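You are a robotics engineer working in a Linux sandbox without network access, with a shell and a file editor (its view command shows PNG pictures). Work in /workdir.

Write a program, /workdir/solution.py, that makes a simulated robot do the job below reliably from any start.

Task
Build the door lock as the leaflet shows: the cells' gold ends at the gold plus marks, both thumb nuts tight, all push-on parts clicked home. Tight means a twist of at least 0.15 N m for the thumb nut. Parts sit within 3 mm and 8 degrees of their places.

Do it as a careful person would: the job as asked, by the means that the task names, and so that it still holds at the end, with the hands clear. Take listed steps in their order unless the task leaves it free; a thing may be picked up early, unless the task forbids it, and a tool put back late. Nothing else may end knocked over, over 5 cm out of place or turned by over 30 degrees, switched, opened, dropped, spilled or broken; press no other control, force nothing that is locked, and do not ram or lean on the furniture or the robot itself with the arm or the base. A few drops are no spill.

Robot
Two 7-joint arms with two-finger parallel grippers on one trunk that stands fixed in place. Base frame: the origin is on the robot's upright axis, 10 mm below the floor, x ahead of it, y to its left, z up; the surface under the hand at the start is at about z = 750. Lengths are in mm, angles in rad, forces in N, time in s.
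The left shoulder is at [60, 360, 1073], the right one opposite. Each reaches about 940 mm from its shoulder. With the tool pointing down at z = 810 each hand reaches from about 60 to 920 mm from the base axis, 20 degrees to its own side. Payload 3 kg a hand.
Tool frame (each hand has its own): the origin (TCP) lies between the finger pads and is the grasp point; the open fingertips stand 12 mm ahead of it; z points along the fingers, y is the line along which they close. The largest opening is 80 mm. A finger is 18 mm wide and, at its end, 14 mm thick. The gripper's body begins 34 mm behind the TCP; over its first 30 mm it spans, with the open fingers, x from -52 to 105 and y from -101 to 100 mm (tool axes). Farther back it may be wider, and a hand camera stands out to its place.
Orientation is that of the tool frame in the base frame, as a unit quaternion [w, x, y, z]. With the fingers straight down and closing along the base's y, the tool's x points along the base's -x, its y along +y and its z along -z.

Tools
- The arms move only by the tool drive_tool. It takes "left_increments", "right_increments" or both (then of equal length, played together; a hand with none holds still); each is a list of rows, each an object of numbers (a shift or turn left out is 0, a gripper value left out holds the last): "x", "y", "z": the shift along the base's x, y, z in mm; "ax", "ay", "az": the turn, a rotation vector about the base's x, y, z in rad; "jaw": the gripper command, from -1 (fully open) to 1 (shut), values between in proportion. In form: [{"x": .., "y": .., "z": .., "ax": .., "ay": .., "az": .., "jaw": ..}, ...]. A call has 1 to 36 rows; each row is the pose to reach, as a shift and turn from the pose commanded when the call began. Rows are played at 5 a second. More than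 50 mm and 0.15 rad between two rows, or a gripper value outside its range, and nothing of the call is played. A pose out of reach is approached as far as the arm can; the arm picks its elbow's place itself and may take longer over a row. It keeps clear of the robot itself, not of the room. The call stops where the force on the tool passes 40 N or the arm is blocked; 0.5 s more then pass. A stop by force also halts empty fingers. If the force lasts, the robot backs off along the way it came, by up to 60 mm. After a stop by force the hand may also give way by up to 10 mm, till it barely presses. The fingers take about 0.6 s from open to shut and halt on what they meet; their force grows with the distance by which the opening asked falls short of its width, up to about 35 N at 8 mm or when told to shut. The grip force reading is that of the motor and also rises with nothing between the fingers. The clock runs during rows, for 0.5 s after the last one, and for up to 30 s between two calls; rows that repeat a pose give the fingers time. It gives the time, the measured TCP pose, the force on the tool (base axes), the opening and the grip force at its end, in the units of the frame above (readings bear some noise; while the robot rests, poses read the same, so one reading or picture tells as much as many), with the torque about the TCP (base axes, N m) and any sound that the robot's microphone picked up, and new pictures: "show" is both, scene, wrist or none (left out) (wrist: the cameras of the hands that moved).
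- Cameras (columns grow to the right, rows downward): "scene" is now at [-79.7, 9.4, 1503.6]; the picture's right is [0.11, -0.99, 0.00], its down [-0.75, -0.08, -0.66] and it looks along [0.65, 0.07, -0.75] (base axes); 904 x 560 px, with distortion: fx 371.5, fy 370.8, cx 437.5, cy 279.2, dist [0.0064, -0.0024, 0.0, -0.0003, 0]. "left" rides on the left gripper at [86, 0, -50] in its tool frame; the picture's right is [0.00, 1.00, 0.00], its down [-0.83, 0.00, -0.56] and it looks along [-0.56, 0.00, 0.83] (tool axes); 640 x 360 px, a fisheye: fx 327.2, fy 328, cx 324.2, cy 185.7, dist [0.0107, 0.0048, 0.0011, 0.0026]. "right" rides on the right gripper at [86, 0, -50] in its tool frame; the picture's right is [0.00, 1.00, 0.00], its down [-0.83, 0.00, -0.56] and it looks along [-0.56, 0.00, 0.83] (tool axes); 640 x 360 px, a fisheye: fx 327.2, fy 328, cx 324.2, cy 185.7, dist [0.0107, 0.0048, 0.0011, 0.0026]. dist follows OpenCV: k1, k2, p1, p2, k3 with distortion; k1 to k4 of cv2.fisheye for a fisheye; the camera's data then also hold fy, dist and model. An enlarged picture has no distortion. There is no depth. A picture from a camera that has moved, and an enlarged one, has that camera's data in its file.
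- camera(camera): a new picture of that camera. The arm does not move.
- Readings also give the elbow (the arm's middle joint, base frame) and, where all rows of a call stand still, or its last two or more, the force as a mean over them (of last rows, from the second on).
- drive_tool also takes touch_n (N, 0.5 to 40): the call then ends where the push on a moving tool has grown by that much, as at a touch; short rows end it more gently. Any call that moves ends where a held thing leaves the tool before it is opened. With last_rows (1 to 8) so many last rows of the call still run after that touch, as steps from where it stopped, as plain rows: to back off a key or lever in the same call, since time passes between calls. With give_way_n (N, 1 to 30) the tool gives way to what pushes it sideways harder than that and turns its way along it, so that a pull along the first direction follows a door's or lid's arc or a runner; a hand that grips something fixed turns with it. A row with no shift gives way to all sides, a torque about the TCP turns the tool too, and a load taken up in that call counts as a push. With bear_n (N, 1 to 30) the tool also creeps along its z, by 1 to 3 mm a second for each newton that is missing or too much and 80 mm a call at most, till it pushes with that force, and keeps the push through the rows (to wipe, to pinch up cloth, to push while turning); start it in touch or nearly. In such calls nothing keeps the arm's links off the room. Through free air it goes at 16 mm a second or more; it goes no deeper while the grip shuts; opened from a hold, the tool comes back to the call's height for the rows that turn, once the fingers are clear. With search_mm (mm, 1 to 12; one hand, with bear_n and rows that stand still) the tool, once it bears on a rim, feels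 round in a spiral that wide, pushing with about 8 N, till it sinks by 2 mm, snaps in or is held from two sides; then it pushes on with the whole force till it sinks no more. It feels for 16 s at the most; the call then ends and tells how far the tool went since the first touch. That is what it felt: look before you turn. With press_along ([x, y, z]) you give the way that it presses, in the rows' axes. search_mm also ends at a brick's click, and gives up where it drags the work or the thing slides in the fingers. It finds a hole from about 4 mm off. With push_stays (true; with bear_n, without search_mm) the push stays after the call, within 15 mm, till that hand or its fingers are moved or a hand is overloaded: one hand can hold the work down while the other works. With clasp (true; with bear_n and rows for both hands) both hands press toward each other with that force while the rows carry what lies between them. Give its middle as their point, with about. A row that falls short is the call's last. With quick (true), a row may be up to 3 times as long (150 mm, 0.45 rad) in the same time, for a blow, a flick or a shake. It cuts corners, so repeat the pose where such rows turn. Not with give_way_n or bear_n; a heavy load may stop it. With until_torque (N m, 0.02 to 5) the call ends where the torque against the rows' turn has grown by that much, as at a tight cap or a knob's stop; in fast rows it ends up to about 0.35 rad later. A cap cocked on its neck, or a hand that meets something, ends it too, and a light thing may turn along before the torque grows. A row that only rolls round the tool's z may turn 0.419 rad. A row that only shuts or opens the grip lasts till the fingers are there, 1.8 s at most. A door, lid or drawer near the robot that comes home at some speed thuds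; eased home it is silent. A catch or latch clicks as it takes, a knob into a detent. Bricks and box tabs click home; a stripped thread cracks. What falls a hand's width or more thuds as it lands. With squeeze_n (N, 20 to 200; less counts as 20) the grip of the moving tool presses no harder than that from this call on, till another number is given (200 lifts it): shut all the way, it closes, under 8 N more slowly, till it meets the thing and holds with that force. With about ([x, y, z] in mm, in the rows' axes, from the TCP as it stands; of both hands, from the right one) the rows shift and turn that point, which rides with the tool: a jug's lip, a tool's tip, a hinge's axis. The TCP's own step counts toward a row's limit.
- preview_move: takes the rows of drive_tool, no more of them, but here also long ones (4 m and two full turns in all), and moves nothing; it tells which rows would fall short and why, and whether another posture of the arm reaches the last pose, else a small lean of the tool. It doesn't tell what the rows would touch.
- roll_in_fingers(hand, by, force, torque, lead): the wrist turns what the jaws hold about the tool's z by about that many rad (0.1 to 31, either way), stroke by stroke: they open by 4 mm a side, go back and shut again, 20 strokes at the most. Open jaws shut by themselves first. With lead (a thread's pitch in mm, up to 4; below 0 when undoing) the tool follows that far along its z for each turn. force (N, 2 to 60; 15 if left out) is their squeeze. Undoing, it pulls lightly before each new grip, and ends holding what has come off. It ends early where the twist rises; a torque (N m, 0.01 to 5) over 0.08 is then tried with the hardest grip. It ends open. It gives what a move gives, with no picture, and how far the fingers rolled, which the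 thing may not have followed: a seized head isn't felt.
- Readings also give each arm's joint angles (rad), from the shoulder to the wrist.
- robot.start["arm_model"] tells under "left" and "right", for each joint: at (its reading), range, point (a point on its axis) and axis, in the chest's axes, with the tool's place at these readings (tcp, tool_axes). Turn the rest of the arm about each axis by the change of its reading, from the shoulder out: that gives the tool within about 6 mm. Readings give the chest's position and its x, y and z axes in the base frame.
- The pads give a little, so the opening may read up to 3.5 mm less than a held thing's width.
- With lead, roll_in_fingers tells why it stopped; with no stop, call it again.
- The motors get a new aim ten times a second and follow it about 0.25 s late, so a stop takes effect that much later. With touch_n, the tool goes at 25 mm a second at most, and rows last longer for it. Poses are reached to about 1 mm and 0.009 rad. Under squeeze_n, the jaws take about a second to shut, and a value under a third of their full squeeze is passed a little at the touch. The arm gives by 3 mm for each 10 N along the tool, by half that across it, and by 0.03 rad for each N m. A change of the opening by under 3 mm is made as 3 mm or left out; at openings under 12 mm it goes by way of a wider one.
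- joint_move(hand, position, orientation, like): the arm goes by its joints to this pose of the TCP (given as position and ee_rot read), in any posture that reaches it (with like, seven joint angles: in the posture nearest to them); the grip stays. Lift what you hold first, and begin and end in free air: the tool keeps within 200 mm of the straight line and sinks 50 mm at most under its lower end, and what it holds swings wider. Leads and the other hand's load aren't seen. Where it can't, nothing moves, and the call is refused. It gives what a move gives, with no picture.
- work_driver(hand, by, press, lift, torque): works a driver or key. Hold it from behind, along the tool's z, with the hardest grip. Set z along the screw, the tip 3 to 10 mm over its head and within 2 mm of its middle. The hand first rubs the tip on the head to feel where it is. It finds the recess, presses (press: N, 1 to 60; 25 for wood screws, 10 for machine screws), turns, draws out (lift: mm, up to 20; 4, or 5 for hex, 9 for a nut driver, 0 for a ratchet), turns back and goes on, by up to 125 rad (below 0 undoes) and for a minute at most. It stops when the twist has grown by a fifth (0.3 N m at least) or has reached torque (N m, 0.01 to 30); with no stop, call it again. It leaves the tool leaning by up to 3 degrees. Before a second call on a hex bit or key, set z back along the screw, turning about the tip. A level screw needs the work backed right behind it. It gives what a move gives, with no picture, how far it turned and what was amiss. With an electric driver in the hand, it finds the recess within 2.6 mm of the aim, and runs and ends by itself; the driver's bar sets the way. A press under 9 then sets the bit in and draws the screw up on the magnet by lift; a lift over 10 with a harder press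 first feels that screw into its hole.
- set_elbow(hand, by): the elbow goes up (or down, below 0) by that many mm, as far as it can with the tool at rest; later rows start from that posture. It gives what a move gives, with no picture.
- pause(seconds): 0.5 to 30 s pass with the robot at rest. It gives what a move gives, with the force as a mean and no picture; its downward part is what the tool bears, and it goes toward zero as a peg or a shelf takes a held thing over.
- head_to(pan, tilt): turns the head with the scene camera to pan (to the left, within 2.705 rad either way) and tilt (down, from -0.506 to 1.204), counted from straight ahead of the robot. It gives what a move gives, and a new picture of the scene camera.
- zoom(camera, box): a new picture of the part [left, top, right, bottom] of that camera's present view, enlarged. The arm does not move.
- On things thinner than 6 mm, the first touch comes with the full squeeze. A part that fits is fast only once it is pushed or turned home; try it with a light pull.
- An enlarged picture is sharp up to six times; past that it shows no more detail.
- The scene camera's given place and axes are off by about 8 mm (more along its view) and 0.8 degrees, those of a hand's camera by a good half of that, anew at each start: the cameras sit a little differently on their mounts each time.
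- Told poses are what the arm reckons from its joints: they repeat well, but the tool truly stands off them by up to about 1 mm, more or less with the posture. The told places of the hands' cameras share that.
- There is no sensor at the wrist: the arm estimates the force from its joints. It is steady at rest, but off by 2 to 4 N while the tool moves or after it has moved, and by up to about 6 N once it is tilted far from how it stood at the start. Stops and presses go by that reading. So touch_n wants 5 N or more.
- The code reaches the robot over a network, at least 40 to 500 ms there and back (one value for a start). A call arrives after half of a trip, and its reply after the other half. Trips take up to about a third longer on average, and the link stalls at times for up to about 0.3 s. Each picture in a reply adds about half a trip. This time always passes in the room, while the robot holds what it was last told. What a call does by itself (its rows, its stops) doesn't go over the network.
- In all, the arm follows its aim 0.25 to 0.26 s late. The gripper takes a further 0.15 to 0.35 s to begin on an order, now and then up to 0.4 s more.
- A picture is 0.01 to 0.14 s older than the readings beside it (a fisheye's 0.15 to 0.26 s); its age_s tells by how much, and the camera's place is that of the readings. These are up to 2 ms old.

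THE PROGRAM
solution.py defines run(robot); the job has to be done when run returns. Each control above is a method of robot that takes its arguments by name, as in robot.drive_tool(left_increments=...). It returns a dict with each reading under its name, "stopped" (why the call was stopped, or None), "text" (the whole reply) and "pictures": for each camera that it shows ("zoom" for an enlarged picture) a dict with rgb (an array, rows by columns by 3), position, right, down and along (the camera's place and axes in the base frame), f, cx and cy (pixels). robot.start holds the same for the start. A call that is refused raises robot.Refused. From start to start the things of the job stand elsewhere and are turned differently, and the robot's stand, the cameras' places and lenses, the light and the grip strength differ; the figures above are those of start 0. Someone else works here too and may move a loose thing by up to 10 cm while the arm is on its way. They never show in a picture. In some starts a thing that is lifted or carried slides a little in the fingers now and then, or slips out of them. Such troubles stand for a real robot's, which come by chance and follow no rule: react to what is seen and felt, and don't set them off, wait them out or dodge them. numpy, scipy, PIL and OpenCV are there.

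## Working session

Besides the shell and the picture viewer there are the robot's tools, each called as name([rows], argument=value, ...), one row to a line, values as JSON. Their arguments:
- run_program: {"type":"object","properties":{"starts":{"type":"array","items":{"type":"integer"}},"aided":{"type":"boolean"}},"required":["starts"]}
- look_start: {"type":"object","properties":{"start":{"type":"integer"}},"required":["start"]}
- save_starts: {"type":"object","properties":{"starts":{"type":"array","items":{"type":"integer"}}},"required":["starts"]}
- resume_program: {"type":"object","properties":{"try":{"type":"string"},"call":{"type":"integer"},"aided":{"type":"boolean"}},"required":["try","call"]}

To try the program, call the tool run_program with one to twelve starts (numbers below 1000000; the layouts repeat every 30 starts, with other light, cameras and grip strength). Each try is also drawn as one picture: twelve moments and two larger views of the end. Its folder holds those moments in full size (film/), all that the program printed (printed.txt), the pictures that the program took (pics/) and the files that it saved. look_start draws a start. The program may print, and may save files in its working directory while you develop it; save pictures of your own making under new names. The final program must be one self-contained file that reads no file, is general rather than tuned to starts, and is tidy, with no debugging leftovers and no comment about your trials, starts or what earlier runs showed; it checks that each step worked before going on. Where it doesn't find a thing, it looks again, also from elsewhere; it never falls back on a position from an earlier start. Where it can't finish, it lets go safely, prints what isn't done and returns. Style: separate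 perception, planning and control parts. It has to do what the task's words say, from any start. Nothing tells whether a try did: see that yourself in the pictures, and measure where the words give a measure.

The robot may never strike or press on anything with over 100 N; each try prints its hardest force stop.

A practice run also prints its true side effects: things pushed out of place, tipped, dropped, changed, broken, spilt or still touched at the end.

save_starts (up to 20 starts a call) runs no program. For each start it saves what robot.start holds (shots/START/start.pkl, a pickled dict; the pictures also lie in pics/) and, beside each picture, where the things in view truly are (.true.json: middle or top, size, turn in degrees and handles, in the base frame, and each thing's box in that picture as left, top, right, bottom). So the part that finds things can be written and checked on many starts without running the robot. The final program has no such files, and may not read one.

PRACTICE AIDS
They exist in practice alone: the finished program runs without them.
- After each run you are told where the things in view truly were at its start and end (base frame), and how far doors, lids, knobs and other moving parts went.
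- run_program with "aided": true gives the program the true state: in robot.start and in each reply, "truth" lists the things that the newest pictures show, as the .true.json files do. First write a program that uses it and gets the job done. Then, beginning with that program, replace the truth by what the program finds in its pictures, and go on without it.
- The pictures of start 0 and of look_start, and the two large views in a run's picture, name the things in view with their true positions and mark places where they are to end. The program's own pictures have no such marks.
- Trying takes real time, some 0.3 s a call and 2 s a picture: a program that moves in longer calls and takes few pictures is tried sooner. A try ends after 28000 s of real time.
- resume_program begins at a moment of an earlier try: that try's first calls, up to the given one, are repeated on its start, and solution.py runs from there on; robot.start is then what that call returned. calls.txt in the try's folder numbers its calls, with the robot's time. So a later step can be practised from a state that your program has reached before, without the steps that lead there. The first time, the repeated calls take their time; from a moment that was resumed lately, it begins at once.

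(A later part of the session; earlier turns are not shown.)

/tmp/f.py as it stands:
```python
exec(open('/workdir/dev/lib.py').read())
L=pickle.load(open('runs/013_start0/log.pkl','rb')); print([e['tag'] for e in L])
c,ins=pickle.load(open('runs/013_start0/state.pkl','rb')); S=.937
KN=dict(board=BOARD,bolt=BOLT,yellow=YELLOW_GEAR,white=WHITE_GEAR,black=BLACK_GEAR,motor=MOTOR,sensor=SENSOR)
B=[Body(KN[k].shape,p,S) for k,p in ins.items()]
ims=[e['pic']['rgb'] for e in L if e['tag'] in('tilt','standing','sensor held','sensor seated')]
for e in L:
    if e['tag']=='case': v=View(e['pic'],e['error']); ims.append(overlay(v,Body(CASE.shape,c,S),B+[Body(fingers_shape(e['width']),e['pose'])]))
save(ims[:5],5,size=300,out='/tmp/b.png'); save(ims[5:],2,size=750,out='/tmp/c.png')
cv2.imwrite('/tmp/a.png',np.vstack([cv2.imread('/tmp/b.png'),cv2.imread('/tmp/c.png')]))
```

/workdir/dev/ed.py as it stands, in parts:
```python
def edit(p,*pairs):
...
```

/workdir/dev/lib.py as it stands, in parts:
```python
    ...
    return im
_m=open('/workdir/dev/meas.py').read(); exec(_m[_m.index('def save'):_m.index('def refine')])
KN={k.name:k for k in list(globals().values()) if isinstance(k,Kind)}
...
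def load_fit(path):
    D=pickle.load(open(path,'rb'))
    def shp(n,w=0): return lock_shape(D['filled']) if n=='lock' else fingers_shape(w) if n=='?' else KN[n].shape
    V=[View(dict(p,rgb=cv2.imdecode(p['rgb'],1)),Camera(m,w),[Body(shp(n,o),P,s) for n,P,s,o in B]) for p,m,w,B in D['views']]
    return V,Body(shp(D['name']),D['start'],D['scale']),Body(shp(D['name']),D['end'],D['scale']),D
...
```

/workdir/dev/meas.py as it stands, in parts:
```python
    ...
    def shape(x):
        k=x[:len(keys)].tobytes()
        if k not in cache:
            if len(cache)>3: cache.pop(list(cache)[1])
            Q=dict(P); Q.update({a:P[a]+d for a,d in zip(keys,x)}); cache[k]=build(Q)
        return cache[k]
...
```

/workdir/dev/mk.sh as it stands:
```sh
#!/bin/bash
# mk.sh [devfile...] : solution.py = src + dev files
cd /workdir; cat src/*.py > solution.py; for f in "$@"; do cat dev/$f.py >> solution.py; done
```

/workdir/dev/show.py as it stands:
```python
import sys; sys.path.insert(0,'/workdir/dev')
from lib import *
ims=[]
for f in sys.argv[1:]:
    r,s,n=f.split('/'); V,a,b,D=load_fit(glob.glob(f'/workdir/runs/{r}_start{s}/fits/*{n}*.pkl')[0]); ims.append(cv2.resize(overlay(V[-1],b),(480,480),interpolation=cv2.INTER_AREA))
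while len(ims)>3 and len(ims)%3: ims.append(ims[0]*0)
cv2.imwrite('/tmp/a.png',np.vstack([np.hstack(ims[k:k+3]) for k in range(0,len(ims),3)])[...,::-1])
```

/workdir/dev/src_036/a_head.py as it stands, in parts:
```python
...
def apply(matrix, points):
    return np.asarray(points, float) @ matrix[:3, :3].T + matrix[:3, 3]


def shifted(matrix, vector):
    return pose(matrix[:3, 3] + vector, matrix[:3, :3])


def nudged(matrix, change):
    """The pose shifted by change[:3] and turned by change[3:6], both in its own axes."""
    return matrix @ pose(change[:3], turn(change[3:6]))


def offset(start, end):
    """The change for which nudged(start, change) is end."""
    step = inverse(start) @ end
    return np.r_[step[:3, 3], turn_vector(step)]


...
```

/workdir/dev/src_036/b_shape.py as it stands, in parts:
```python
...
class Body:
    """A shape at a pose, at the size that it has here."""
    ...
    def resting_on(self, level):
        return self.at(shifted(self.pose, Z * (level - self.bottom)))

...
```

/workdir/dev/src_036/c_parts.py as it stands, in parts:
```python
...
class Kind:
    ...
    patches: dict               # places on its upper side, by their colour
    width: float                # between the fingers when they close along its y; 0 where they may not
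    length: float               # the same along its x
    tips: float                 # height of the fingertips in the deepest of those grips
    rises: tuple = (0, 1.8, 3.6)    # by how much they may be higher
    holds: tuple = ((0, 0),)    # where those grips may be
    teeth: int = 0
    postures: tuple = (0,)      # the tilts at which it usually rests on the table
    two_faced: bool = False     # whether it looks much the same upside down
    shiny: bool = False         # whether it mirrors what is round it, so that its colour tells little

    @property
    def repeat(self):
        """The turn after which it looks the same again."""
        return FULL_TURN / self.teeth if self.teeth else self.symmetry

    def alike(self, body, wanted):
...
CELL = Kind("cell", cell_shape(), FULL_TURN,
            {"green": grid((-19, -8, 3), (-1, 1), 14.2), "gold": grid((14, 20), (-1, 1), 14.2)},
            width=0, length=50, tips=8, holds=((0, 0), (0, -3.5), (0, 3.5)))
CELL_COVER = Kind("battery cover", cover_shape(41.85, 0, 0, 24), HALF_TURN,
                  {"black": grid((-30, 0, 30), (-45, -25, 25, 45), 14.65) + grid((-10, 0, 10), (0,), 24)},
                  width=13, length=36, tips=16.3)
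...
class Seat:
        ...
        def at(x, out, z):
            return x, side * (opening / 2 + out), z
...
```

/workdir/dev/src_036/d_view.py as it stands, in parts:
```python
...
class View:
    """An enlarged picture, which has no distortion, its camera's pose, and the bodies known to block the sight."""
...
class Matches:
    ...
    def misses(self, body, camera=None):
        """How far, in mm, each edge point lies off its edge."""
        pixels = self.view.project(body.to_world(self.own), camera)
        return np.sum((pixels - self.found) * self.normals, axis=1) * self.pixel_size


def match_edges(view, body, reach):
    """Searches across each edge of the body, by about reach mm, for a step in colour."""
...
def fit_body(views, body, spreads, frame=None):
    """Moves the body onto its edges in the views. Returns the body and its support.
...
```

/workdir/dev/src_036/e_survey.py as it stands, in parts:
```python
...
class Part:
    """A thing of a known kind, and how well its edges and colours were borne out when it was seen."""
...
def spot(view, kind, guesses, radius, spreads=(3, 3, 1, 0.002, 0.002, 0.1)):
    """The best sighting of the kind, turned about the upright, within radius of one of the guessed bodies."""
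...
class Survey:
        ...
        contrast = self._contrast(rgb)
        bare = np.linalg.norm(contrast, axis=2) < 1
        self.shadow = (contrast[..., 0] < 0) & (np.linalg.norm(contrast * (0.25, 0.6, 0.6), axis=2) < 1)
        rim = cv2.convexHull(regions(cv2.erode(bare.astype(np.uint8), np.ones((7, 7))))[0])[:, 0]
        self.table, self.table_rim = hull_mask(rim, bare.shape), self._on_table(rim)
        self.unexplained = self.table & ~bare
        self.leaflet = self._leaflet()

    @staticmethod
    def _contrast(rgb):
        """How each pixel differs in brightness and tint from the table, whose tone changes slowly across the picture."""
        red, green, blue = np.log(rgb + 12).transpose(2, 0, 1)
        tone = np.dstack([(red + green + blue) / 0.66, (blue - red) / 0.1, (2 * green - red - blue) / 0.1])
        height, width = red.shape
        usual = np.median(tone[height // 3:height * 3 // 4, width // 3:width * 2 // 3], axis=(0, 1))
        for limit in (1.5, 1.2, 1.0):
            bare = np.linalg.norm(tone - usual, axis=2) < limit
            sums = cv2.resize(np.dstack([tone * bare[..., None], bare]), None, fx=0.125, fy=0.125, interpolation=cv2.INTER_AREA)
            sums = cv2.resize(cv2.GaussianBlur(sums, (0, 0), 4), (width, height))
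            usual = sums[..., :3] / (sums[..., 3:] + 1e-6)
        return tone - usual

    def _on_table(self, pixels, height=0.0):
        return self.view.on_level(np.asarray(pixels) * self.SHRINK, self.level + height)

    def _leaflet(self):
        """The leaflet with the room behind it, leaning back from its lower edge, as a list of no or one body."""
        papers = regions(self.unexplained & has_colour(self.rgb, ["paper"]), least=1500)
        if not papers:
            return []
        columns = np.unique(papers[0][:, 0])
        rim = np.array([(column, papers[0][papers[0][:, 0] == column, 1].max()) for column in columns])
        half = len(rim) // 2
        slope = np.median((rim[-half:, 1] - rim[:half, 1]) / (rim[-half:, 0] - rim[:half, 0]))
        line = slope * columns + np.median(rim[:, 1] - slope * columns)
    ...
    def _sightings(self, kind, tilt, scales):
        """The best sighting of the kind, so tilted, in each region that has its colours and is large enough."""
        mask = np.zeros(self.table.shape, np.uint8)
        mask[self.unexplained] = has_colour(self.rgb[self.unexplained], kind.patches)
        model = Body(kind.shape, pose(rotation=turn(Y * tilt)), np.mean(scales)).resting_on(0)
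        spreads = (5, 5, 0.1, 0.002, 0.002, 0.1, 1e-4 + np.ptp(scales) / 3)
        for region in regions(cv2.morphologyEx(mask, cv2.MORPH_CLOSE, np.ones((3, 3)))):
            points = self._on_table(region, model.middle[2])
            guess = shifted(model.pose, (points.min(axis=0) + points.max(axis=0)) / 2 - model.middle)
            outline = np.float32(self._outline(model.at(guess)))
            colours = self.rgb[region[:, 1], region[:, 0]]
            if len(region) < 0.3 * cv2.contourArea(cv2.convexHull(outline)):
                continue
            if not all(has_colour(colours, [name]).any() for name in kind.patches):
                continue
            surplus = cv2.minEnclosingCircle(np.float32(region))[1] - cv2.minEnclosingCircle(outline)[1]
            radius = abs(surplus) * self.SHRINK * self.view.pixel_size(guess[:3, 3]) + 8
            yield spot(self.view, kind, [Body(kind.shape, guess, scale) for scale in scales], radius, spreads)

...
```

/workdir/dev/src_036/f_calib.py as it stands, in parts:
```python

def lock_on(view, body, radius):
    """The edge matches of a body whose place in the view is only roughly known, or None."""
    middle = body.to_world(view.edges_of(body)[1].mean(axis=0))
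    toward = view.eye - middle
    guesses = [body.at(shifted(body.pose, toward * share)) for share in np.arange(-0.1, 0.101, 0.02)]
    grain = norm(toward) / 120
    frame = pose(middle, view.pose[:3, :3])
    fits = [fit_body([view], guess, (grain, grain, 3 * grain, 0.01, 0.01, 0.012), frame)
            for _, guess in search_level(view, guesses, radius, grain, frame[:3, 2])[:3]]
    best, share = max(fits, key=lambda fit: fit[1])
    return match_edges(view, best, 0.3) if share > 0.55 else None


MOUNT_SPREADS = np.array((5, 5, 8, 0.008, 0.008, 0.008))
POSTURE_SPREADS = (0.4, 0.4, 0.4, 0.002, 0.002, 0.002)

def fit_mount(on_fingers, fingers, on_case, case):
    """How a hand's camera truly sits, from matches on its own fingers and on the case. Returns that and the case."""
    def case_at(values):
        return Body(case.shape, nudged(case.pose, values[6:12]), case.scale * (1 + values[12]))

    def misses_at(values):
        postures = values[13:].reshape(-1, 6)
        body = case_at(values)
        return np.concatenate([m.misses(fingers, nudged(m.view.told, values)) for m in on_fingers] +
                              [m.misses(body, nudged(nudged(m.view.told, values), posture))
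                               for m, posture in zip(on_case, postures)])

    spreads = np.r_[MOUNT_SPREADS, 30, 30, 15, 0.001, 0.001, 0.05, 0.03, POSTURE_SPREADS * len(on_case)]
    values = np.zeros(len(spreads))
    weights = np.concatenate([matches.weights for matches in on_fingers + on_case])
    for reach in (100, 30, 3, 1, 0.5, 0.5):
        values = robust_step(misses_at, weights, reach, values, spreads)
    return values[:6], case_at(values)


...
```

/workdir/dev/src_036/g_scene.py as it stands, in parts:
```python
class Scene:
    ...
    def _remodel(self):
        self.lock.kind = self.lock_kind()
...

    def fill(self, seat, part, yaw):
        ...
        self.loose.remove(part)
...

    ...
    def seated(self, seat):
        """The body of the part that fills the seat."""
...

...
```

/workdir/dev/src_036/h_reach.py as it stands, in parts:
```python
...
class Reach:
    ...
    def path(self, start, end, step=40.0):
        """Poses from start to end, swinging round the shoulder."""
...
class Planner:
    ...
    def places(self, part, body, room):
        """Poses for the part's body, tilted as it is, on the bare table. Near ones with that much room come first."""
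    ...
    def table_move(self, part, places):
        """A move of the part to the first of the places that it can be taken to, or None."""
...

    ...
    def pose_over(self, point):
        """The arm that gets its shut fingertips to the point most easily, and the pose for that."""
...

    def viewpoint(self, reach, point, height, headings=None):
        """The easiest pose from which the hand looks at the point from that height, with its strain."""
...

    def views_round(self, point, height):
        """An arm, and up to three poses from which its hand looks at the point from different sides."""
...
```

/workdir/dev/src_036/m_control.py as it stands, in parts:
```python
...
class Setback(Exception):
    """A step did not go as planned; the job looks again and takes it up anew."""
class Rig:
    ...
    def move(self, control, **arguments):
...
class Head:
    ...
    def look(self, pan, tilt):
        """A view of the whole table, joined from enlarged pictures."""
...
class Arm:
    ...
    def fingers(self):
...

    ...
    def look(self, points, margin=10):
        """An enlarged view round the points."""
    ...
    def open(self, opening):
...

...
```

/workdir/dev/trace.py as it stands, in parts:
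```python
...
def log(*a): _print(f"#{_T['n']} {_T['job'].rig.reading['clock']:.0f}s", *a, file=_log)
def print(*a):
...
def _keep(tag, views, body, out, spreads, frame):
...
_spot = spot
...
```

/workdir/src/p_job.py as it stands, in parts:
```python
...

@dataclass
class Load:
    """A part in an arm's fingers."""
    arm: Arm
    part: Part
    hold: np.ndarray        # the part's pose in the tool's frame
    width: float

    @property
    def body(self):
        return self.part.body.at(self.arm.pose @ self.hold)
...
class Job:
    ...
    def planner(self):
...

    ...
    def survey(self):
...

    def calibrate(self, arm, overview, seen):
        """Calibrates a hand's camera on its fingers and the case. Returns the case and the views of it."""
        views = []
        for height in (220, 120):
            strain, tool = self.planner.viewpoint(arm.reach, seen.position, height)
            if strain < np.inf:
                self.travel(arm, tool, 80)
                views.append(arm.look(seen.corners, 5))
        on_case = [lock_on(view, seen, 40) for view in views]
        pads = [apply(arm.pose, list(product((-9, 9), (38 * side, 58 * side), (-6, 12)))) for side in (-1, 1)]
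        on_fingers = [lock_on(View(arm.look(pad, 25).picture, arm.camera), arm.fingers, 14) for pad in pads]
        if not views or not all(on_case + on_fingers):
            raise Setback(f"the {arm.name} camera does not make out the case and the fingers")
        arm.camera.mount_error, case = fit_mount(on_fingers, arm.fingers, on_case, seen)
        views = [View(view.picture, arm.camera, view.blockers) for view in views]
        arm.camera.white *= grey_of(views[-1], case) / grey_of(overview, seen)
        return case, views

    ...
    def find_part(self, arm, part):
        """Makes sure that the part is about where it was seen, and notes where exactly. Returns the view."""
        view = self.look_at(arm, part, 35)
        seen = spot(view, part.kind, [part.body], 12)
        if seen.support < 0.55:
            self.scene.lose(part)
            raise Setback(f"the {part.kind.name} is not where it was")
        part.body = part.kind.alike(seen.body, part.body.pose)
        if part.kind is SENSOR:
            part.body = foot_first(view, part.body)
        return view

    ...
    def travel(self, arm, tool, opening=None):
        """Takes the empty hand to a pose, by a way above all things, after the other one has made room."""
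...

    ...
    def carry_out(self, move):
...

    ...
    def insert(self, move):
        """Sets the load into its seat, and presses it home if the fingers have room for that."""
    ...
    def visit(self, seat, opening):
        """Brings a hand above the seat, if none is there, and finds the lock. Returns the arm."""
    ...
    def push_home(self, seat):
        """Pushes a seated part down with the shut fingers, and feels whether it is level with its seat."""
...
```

```bash
cd /workdir && python3 - <<'E'
import sys; sys.path.insert(0,'/workdir/dev')
from ed import edit
edit('src/f_calib.py','''def lock_on(view, body, radius):
    """The edge matches of a body whose place in the view is only roughly known, or None."""''','''@dataclass
class Fix:
    """A body as it is taken to be, where its edges truly show in a view, and the support for that."""
    body: Body
    matches: Matches
    support: float


def lock_on(view, body, radius):
    """The fix on a body whose place in the view is only roughly known."""''',
'np.arange(-0.1, 0.101, 0.02)','np.linspace(-0.16, 0.16, 17)','frame[:3, 2])[:3]]','frame[:3, 2])[:6]]',
'return match_edges(view, best, 0.3) if share > 0.55 else None','return Fix(body, match_edges(view, best, 0.3), share)',
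('def fit_mount(','    for reach in (100, 30, 3, 1, 0.5'),'''def fit_mount(on_fingers, on_case):
    """How a hand's camera truly sits, from fixes on its own fingers and on the case. Returns that and the case."""
    def case_at(values):
        case = on_case[0].body
        return Body(case.shape, nudged(case.pose, values[6:12]), case.scale * (1 + values[12]))

    def misses_at(values):
        bodies = [fix.body for fix in on_fingers] + [case_at(values)] * len(on_case)
        postures = [np.zeros(6)] * len(on_fingers) + list(values[13:].reshape(-1, 6))
        return np.concatenate([m.misses(body, nudged(nudged(m.view.told, values), posture))
                               for m, body, posture in zip(matches, bodies, postures)])

    matches = [fix.matches for fix in on_fingers + on_case]
    spreads = np.r_[MOUNT_SPREADS, 30, 30, 15, 0.001, 0.001, 0.05, 0.03, POSTURE_SPREADS * len(on_case)]
    values, weights = np.zeros(len(spreads)), np.concatenate([m.weights for m in matches])
''')
edit('src/p_job.py',('    def calibrate(self','        views = [View(view.picture'),'''    @staticmethod
    def find_fingers(arm):
        pads = [apply(arm.pose, list(product((-9, 9), (38 * side, 58 * side), (-6, 12)))) for side in (-1, 1)]
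        return [lock_on(View(arm.look(pad, 25).picture, arm.camera), arm.fingers, 13) for pad in pads]

    def calibrate(self, arm, overview, seen):
        """Calibrates a hand's camera on the case and, before two backgrounds, its fingers. Returns the case and views of it."""
        views, at_rest = [], self.find_fingers(arm)
        for height in (220, 120):
            strain, tool = self.planner.viewpoint(arm.reach, seen.position, height)
            if strain < np.inf:
                self.travel(arm, tool, 80)
                views.append(arm.look(seen.corners, 5))
        on_case = [lock_on(view, seen, 45) for view in views]
        on_fingers = [max(pair, key=lambda fix: fix.support) for pair in zip(at_rest, self.find_fingers(arm))]
        if not views or min(fix.support for fix in on_case + on_fingers) < 0.57:
            raise Setback(f"the {arm.name} camera does not make out the case and the fingers")
        arm.camera.mount_error, case = fit_mount(on_fingers, on_case)
''','if seen.support < 0.55:','if seen.support < 0.75 - 0.2 * seen.colour:')
edit('src/c_parts.py','''    two_faced: bool''','''    stand: float = 0            # how high above the table it usually lies
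    two_faced: bool''','holds=((0, 0), (0, -3.5), (0, 3.5)))','holds=((0, 0), (0, -3.5), (0, 3.5)), stand=2.8)')
edit('src/e_survey.py','np.mean(scales)).resting_on(0)','np.mean(scales)).resting_on(kind.stand)')
E
cat > /tmp/cs.py <<'E'
import sys; sys.path.insert(0,'/workdir/dev')
from lib import *
R=[]
for f in sorted(glob.glob('/workdir/runs/03[356]_start*/trace.txt')):
    for l in open(f):
        if 'spot cell' in l:
            V,a,b,D=load_fit(f[:-9]+f'fits/{int(l.split()[0][1:]):04d}_spot.pkl'); p=spot(V[0],CELL,[a.at(shifted(a.pose,Z*2.8))],12); R.append((float(l.split()[-3]),p.support,p.colour))
R=np.array(R); print(len(R),np.percentile(R,[0,3,10,50],axis=0).round(2))
E
OMP_NUM_THREADS=1 python3 /tmp/cs.py; dev/t.sh 036_start152 165 300 "settle\|follow_lock\|see_load\|lower\|over"| cut -c1-135; dev/t.sh 036_start158 222 250;  dev/t.sh 036_start156 680 700 settle
```

```text
103 [[0.6  0.6  0.33]
 [0.76 0.73 0.79]
 [0.84 0.83 0.83]
 [0.94 0.91 1.  ]]
#170 406s      sunk black gear True [0.1 0.3 0.1]
#174 409s      inspect black gear [ 0.1  0.1 -0. ] [-1 -1  2] sup 0.77
#174 409s      inspect black gear [ 0.1  0.1 -0. ] [-1 -1  2] sup 0.77
#174 409s == 5 sensor real 561
#174 409s   move sensor left [553. 253. 749.] -> [561. 219. 744.] lean 0.44 cost 23.8 weak 17.9 w 12 tilt 1.57 0.19
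#177 418s      spot sensor [ 0.6 -1.   0.5] 0 sup 0.99 col 1.0
#177 418s      took False width 28.1 0.0
#177 418s   move sensor right [569. 262. 748.] -> [561. 239. 744.] lean 0.94 cost 24.4 weak 15.6 w 12 tilt 1.57 0.19
#182 436s      spot sensor [ 0.5 -0.1  0.4] 0 sup 1.0 col 1.0
#184 442s Setback in fitting the sensor: the right arm was stopped: stopped in row 8 (right hand): the force on the tool changed by as 
#195 453s   survey 14 of 14 lock 1.5 []
#195 453s == 5 sensor real 612
#195 453s   move sensor left [553. 253. 749.] -> [561. 239. 744.] lean 0.44 cost 23.8 weak 18.2 w 12 tilt 1.57 0.19
#198 477s      spot sensor [ 0.8 -0.9  0.9] 0 sup 1.0 col 1.0
#198 477s      took False width 28.1 0.1
#198 477s   move sensor right [570. 263. 748.] -> [561. 239. 744.] lean 0.94 cost 27.1 weak 19.5 w 12 tilt 1.57 0.19
#203 495s      spot sensor [ 0.4 -0.1  0.4] 0 sup 1.0 col 1.0
#208 502s      take sensor [ 0.5 -0.   0. ] [-1  0  0] sup 1.0
#213 508s      took True width -1.8 33.3
#221 527s   move sensor left [560. 241. 743.] -> seat lean 0.0 cost 2.6 weak 0.0 w 12 tilt 0.0 0.0
#226 543s      spot sensor [-3.8  0.2 -0.7] -1 sup 1.0 col 1.0
#229 547s      take sensor [-0.4 -0.  -0.6] [0 0 0] sup 1.0
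#231 549s      took True width -1.2 32.7
#232 549s    ! drive_tool stopped in row 9 (left hand): the held thing left the tool; the commanded pose is now the measured one
#232 549s    DROP sensor [502.8, 200.9, 817.2]
#232 552s Setback in fitting the sensor: the left arm was stopped: stopped in row 9 (left hand): the held thing left the tool; the comm
#243 559s   survey 14 of 14 lock 1.49 []
#243 559s == 5 sensor real 720
#250 590s   hunt sensor [507. 203.] 6s at [508. 203.   5.] tilt 1.55 sup 0.86 col 0.99
#250 590s   move sensor left [500. 198. 748.] -> [561. 239. 744.] lean 0.44 cost 24.4 weak 17.9 w 12 tilt 1.55 0.17
#253 605s      spot sensor [-0.2  0.1 -0.7] 0 sup 1.0 col 1.0
#253 605s      took False width 27.8 0.0
#259 617s   hunt sensor [507. 202.] 6s at [507. 202.   5.] tilt 1.59 sup 0.85 col 0.99
#259 617s   move sensor left [515. 207. 748.] -> [588. 265. 749.] lean 0.0 cost 5.3 weak 2.4 w 12 tilt 1.59 1.59
#262 636s      spot sensor [-0.1 -0.4 -0.3] 0 sup 1.0 col 1.0
#265 640s      take sensor [-0. -0. -0.] [ 0 -3  0] sup 1.0
#267 642s      took True width -1.6 32.6
#279 667s   hunt sensor [580. 260.] 6s at [580. 258.   5.] tilt 1.59 sup 0.87 col 1.00
#279 667s   move sensor right [588. 263. 748.] -> [561. 258. 744.] lean 0.94 cost 23.8 weak 17.4 w 12 tilt 1.59 0.21
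#283 688s      spot sensor [0.1 0.3 0.6] 0 sup 1.0 col 1.0
#286 693s      take sensor [0.1 0.2 0. ] [0 1 0] sup 0.75
#288 694s      took True width -1.2 32.4
#295 712s   move sensor left [560. 259. 743.] -> seat lean 0.0 cost 2.6 weak 0.0 w 12 tilt 0.0 0.0
#300 728s      spot sensor [-0.6 -3.5 -0.5] -2 sup 1.0 col 1.0

#223 527s      inspect sensor [-0.2 -0.3 -0. ] [ 1 -2  0] sup 0.9
#223 527s      inspect sensor [-0.2 -0.4  0. ] [ 0 -2  0] sup 0.93
#223 527s == 6 motor real 623
#223 527s   move motor left [517. 141. 734.] -> seat lean 0.0 cost 2.8 weak 0.0 w 21 tilt 0.0 0.0
#226 536s      spot motor [ 0.5  0.1 -0.7] -4 sup 0.83 col 1.0
#228 541s Setback in fitting the motor: the left arm was stopped: stopped in row 8 (left hand): the force on the tool changed by as much as was asked;
#239 549s   survey 13 of 13 lock 1.46 []
#239 549s == 6 motor real 666
#239 549s   move motor left [516. 142. 734.] -> seat lean 0.0 cost 3.2 weak 0.0 w 21 tilt 0.0 0.0
#242 574s      spot motor [-0.4 -0.7 -0.5] -14 sup 0.84 col 1.0
#245 579s      take motor [-0.4 -0.  -0.7] [ 0  0 -1] sup 0.85
#247 582s      took True width -0.8 29.2

#682 1135s      take battery cover [-0.   0.3  0.1] [ 0 -1  0] sup 0.82
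#684 1136s      see_load battery cover [-0.2  0.2 -0.2] [ 3 -6  2] sup 0.94
#684 1136s      see_load battery cover [-0.2  0.2 -0.2] [ 3 -6  2] sup 0.94
#684 1136s      see_load battery cover [-0.2  0.2 -0.2] [ 3 -6  2] sup 0.93
#684 1136s      took True width -0.8 30.7
#684 1136s      sighting 60.0
#687 1142s      see_load battery cover [-0.1 -0.2  0.2] [-1  2 -1] sup 0.84
#687 1142s      see_load battery cover [-0.1 -0.2  0.2] [-1  2 -1] sup 0.84
#687 1142s      see_load battery cover [-0.1 -0.2  0.2] [-1  2 -1] sup 0.84
#688 1142s      follow_lock lock [-1.3  0.2 -0.9] [ 0  1 -1] sup 0.5
#688 1142s      follow_lock lock [-1.4  0.2 -0.4] [ 0 -1  4] sup 0.45
#689 1146s        over [-0.3  0.8  9.8]
#690 1148s        lower 12.8 True [-0.2 -0.3  5.8] [-0.5  0.1  0.5]
#691 1148s    ! drive_tool heard: pop
#691 1166s        feel 0 None [-4.3  6.8  1. ] [-5.6 -8.5  8. ] ['the left tool went since the first touch: [-4.2, 6.7, -4.1]']
#692 1166s    ! drive_tool heard: snap
#692 1167s        lower 4.0 True [-4.4  6.3  1. ] [-0.4 -1.7  0.1]
#692 1167s      sunk battery cover True [-4.4  6.3  1. ]
#695 1170s      follow_lock lock [-2.3  0.1  0.6] [-5 -2  6] sup 0.55
#695 1170s      follow_lock lock [0.4 1.5 0.6] [ -5  -2 -14] sup 0.55
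#696 1170s      inspect battery cover [-0.8 -0.1 -0.1] [ 1 -6 -4] sup 0.58
#696 1170s      inspect battery cover [-0.7 -0.1 -0.4] [ 2 -9 -5] sup 0.6
#698 1178s The door lock is built.
#698 1178s end real 1541
```

```bash
cd /workdir && grep -h -o "heard: [^|]*" runs/0[23]*/trace.txt | sort | uniq -c; grep -B2 -A1 "heard:.*pop" runs/0[23]*/trace.txt runs/0[012]*/printed.txt | cut -c6-150; ls runs/036_start156/film; OMP_NUM_THREADS=1 python3 dev/show.py 036/156/0688_foll 036/156/0695_foll 036/156/0696_insp
```

```text
      3 heard: pop
    307 heard: snap
      1 heard: snap 
      2 heard: thud
      1 heard: thud, thud
031_start19/trace.txt-#734 1346s        press 33.0 None [ 0.3  0.  -0.6] [ 2.2 -1.  -0.8]
031_start19/trace.txt-#734 1346s      sunk battery cover True [ 0.3  0.  -0.6]
031_start19/trace.txt:#735 1346s    ! drive_tool heard: pop
031_start19/trace.txt-#738 1350s      follow_lock lock [ 1.2 -0.4 -0.3] [3 3 0] sup 0.71

036_start156/trace.txt-#438 766s      sunk button True [-0.3 -0.1  1.2]
036_start156/trace.txt-#441 768s    ! drive_tool heard: snap
036_start156/trace.txt:#442 769s    ! drive_tool heard: pop
036_start156/trace.txt-#442 770s        press 33.0 None [-0.5 -0.2 -1.5] [ 0.9 -1.   1.4]

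036_start156/trace.txt-#689 1146s        over [-0.3  0.8  9.8]
036_start156/trace.txt-#690 1148s        lower 12.8 True [-0.2 -0.3  5.8] [-0.5  0.1  0.5]
036_start156/trace.txt:#691 1148s    ! drive_tool heard: pop
036_start156/trace.txt-#691 1166s        feel 0 None [-4.3  6.8  1. ] [-5.6 -8.5  8. ] ['the left tool went since the first touch: [-4.2, 6.7, -4
00_0s.png
01_50s.png
02_106s.png
03_135s.png
04_193s.png
05_272s.png
06_383s.png
07_536s.png
08_745s.png
09_875s.png
10_1025s.png
11_1178s.png
```

View /tmp/a.png

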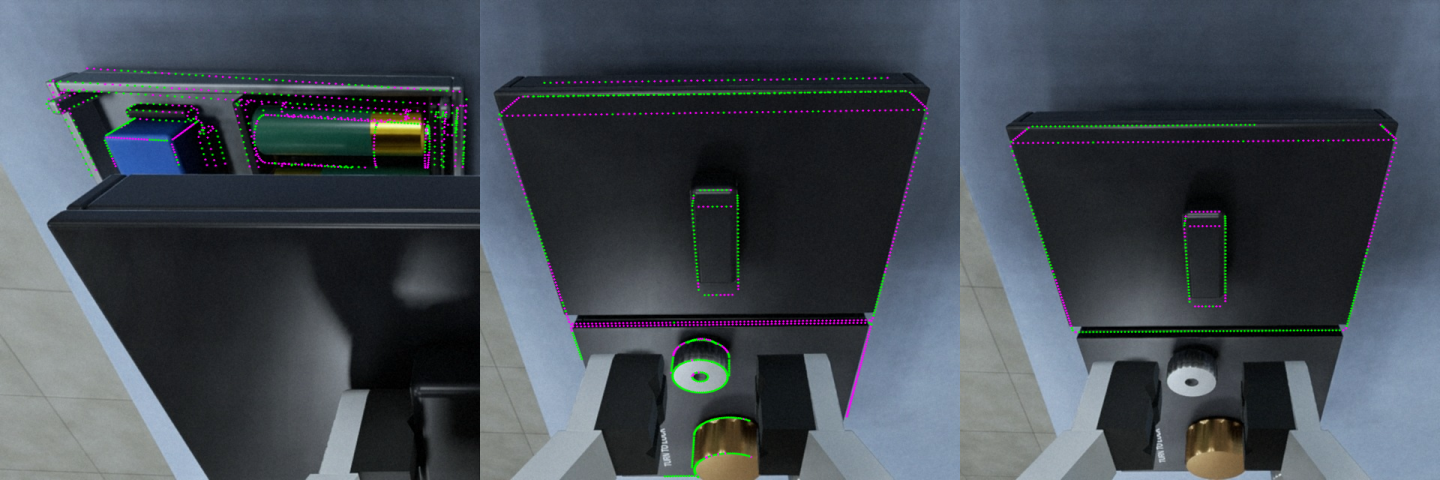

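```bash
cd /workdir
python3 - <<'E'
import cv2
a=cv2.imread('/workdir/runs/036_start156/film.png'); print(a.shape); h=a.shape[0]; cv2.imwrite('/tmp/a.png',a[h*55//100:])
E
```

```text
(1000, 1280, 3)
```

View /tmp/a.png

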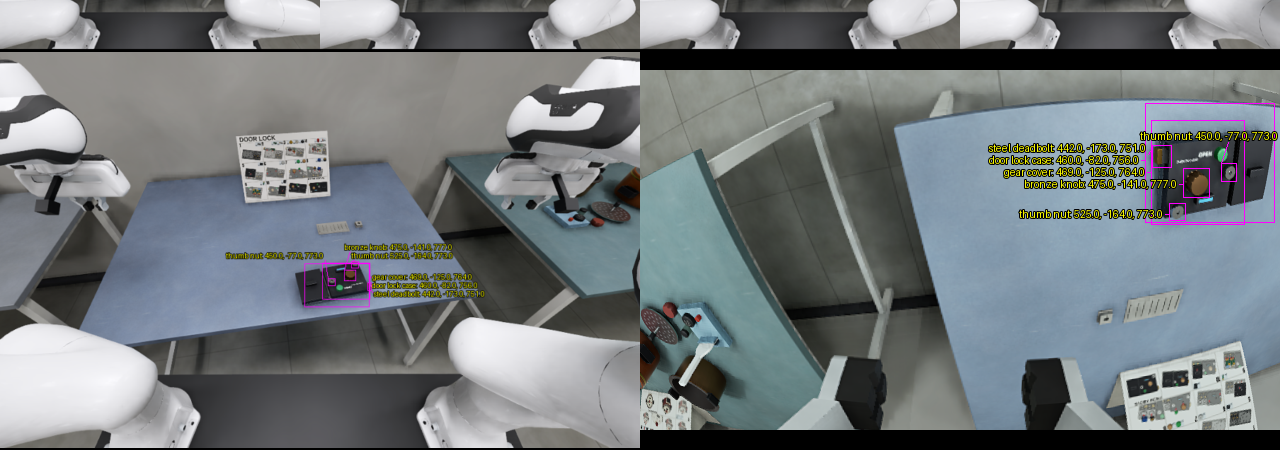

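```bash
cd /workdir && cat > dev/x_pop.py <<'E'


def HOOK(j):
    def go():
        s = j.scene; j.rig.move('pause', seconds=0.5)
        for a in j.arms.values(): a.aim = a.pose
        s.fill(s.seats[18], s.loose[0], 0); j.survey()
        def look(k):
            place = s.seated(s.seats[k]).middle; reach, tools = j.planner.views_round(place, 110); arm = j.arms[reach]; V = []
            for tool in tools:
                j.travel(arm, tool, 80); V.append(arm.look(s.lock.body.corners, 5))
            g, sg = fit_body(V, s.seated(s.seats[7]), (4, 4, 2, .01, .01, .03)); c, sc = fit_body(V, s.seated(s.seats[18]), (4, 4, 2, .03, .03, .03))
            log('cover rel', offset(g.pose, c.pose) / np.r_[[s.scale] * 3, [1e-3] * 3], sg, sc); _keep('cover', V, c, c, None, None)
        look(18)
        for k in (10, 11, 18):
            try: j.push_home(s.seats[k]); log('CLICK', k)
            except Setback as e: log(k, e)
        look(18)
        reach, tool = j.planner.pose_over(s.seated(s.seats[18]).middle); arm = j.arms[reach]
        arm = j.visit(s.seats[18], 40); part = Part(CELL_COVER, s.seated(s.seats[18])); del s.filled[s.seats[18]]; s._remodel(); s.loose = [part]
        m = j.planner.table_move(part, j.planner.places(part, part.body, 40)); j.carry_out(m); j.survey()
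        for k in (12, 13, 14, 15, 16, 17):
            try: j.push_home(s.seats[k]); log('PUSHED', k)
            except Setback as e: log(k, e)
    j.run = go
E
dev/mk.sh trace x_pop; ls -t runs/036_start156/state | head -1; echo /workdir/runs/036_start156/state/$(ls -t runs/036_start156/state | head -1) > dev/resume.txt
```

```text
660.pkl
```

resume_program(try="036_start156", call=698)

```text
start 156: the program ran to its end; ended at 1439 s after 171 calls; force stops 0; side effects: none; picture: runs/037_start156/film.png
truly, at the start (base frame, mm): door lock case middle [781.0, 172.0, 756.0], turned 163.0 degrees; steel deadbolt middle [800.0, 519.0, 746.0], turned 40.0 degrees; black spindle gear middle [590.0, -46.0, 755.0], turned -96.0 degrees; white drive gear middle [506.0, 133.0, 745.0], turned -170.0 degrees; yellow worm gear middle [608.0, 432.0, 745.0], turned 147.0 degrees; green circuit board middle [664.0, 617.0, 742.0], turned -116.0 degrees; gear cover middle [792.0, 379.0, 749.0], turned -58.0 degrees; penlight cell middle [753.0, -54.0, 746.0], turned -81.0 degrees; penlight cell middle [758.0, -86.0, 746.0], turned -81.0 degrees; penlight cell middle [763.0, -119.0, 746.0], turned -81.0 degrees; penlight cell middle [768.0, -152.0, 746.0], turned -81.0 degrees; small motor middle [629.0, 363.0, 743.0], turned 1.0 degrees; red heat sensor middle [500.0, 242.0, 742.0], turned -97.0 degrees; thumb nut middle [799.0, 13.0, 742.0], turned 120.0 degrees; thumb nut middle [685.0, -53.0, 742.0], turned 158.0 degrees; bronze knob middle [568.0, 122.0, 744.0], turned -112.0 degrees
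truly, at the end (base frame, mm): door lock case middle [460.0, -82.0, 756.0], turned 103.0 degrees; steel deadbolt middle [442.0, -173.0, 751.0], turned 103.0 degrees; black spindle gear middle [476.0, -142.0, 760.0], turned -117.0 degrees; white drive gear middle [468.0, -104.0, 751.0], turned -142.0 degrees; yellow worm gear middle [482.0, -81.0, 751.0], turned 114.0 degrees; green circuit board middle [426.0, -103.0, 751.0], turned 103.0 degrees; gear cover middle [470.0, -126.0, 764.0], turned 103.0 degrees; penlight cell middle [474.0, -39.0, 748.0], turned 103.0 degrees; penlight cell middle [470.0, -21.0, 748.0], turned -77.0 degrees; penlight cell middle [466.0, -3.0, 748.0], turned 103.0 degrees; penlight cell middle [462.0, 16.0, 748.0], turned -77.0 degrees; small motor middle [506.0, -93.0, 749.0], turned 103.0 degrees; red heat sensor middle [518.0, -138.0, 750.0], turned -25.0 degrees; thumb nut middle [526.0, -164.0, 773.0], turned -43.0 degrees; thumb nut middle [450.0, -78.0, 773.0], turned 6.0 degrees; bronze knob middle [476.0, -142.0, 777.0], turned -144.0 degrees
```

```bash
cd /workdir && ls && ls runs | tail -20 && grep -E "cover rel|CLICK|PUSHED|did not click|heard|Setback" runs/037_start156/trace.txt | head -60
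```

```text
dev
pics
runs
shots
solution.py
src
start0
033_start128
033_start129
033_start130
033_start131
034_start126
035_start12
035_start13
036_start134
036_start135
036_start136
036_start137
036_start138
036_start151
036_start152
036_start156
036_start157
036_start158
036_start160
036_start161
037_start156
#677 1203s cover rel [112.56   0.56   0.31  -3.95  32.83  -0.51] 0.5364055299539171 0.6833681280445373
#691 1224s 10 the button did not click
#705 1242s 11 the knob did not click
#719 1260s 18 the battery cover did not click
#725 1271s cover rel [112.08   0.55  -0.05  -5.58  25.35   5.45] 0.5612009237875288 0.6840640222686152
#767 1357s 12 the relay did not click
#780 1373s 13 the buzzer did not click
#793 1390s PUSHED 14
#805 1405s PUSHED 15
#818 1422s PUSHED 16
#831 1439s PUSHED 17
```

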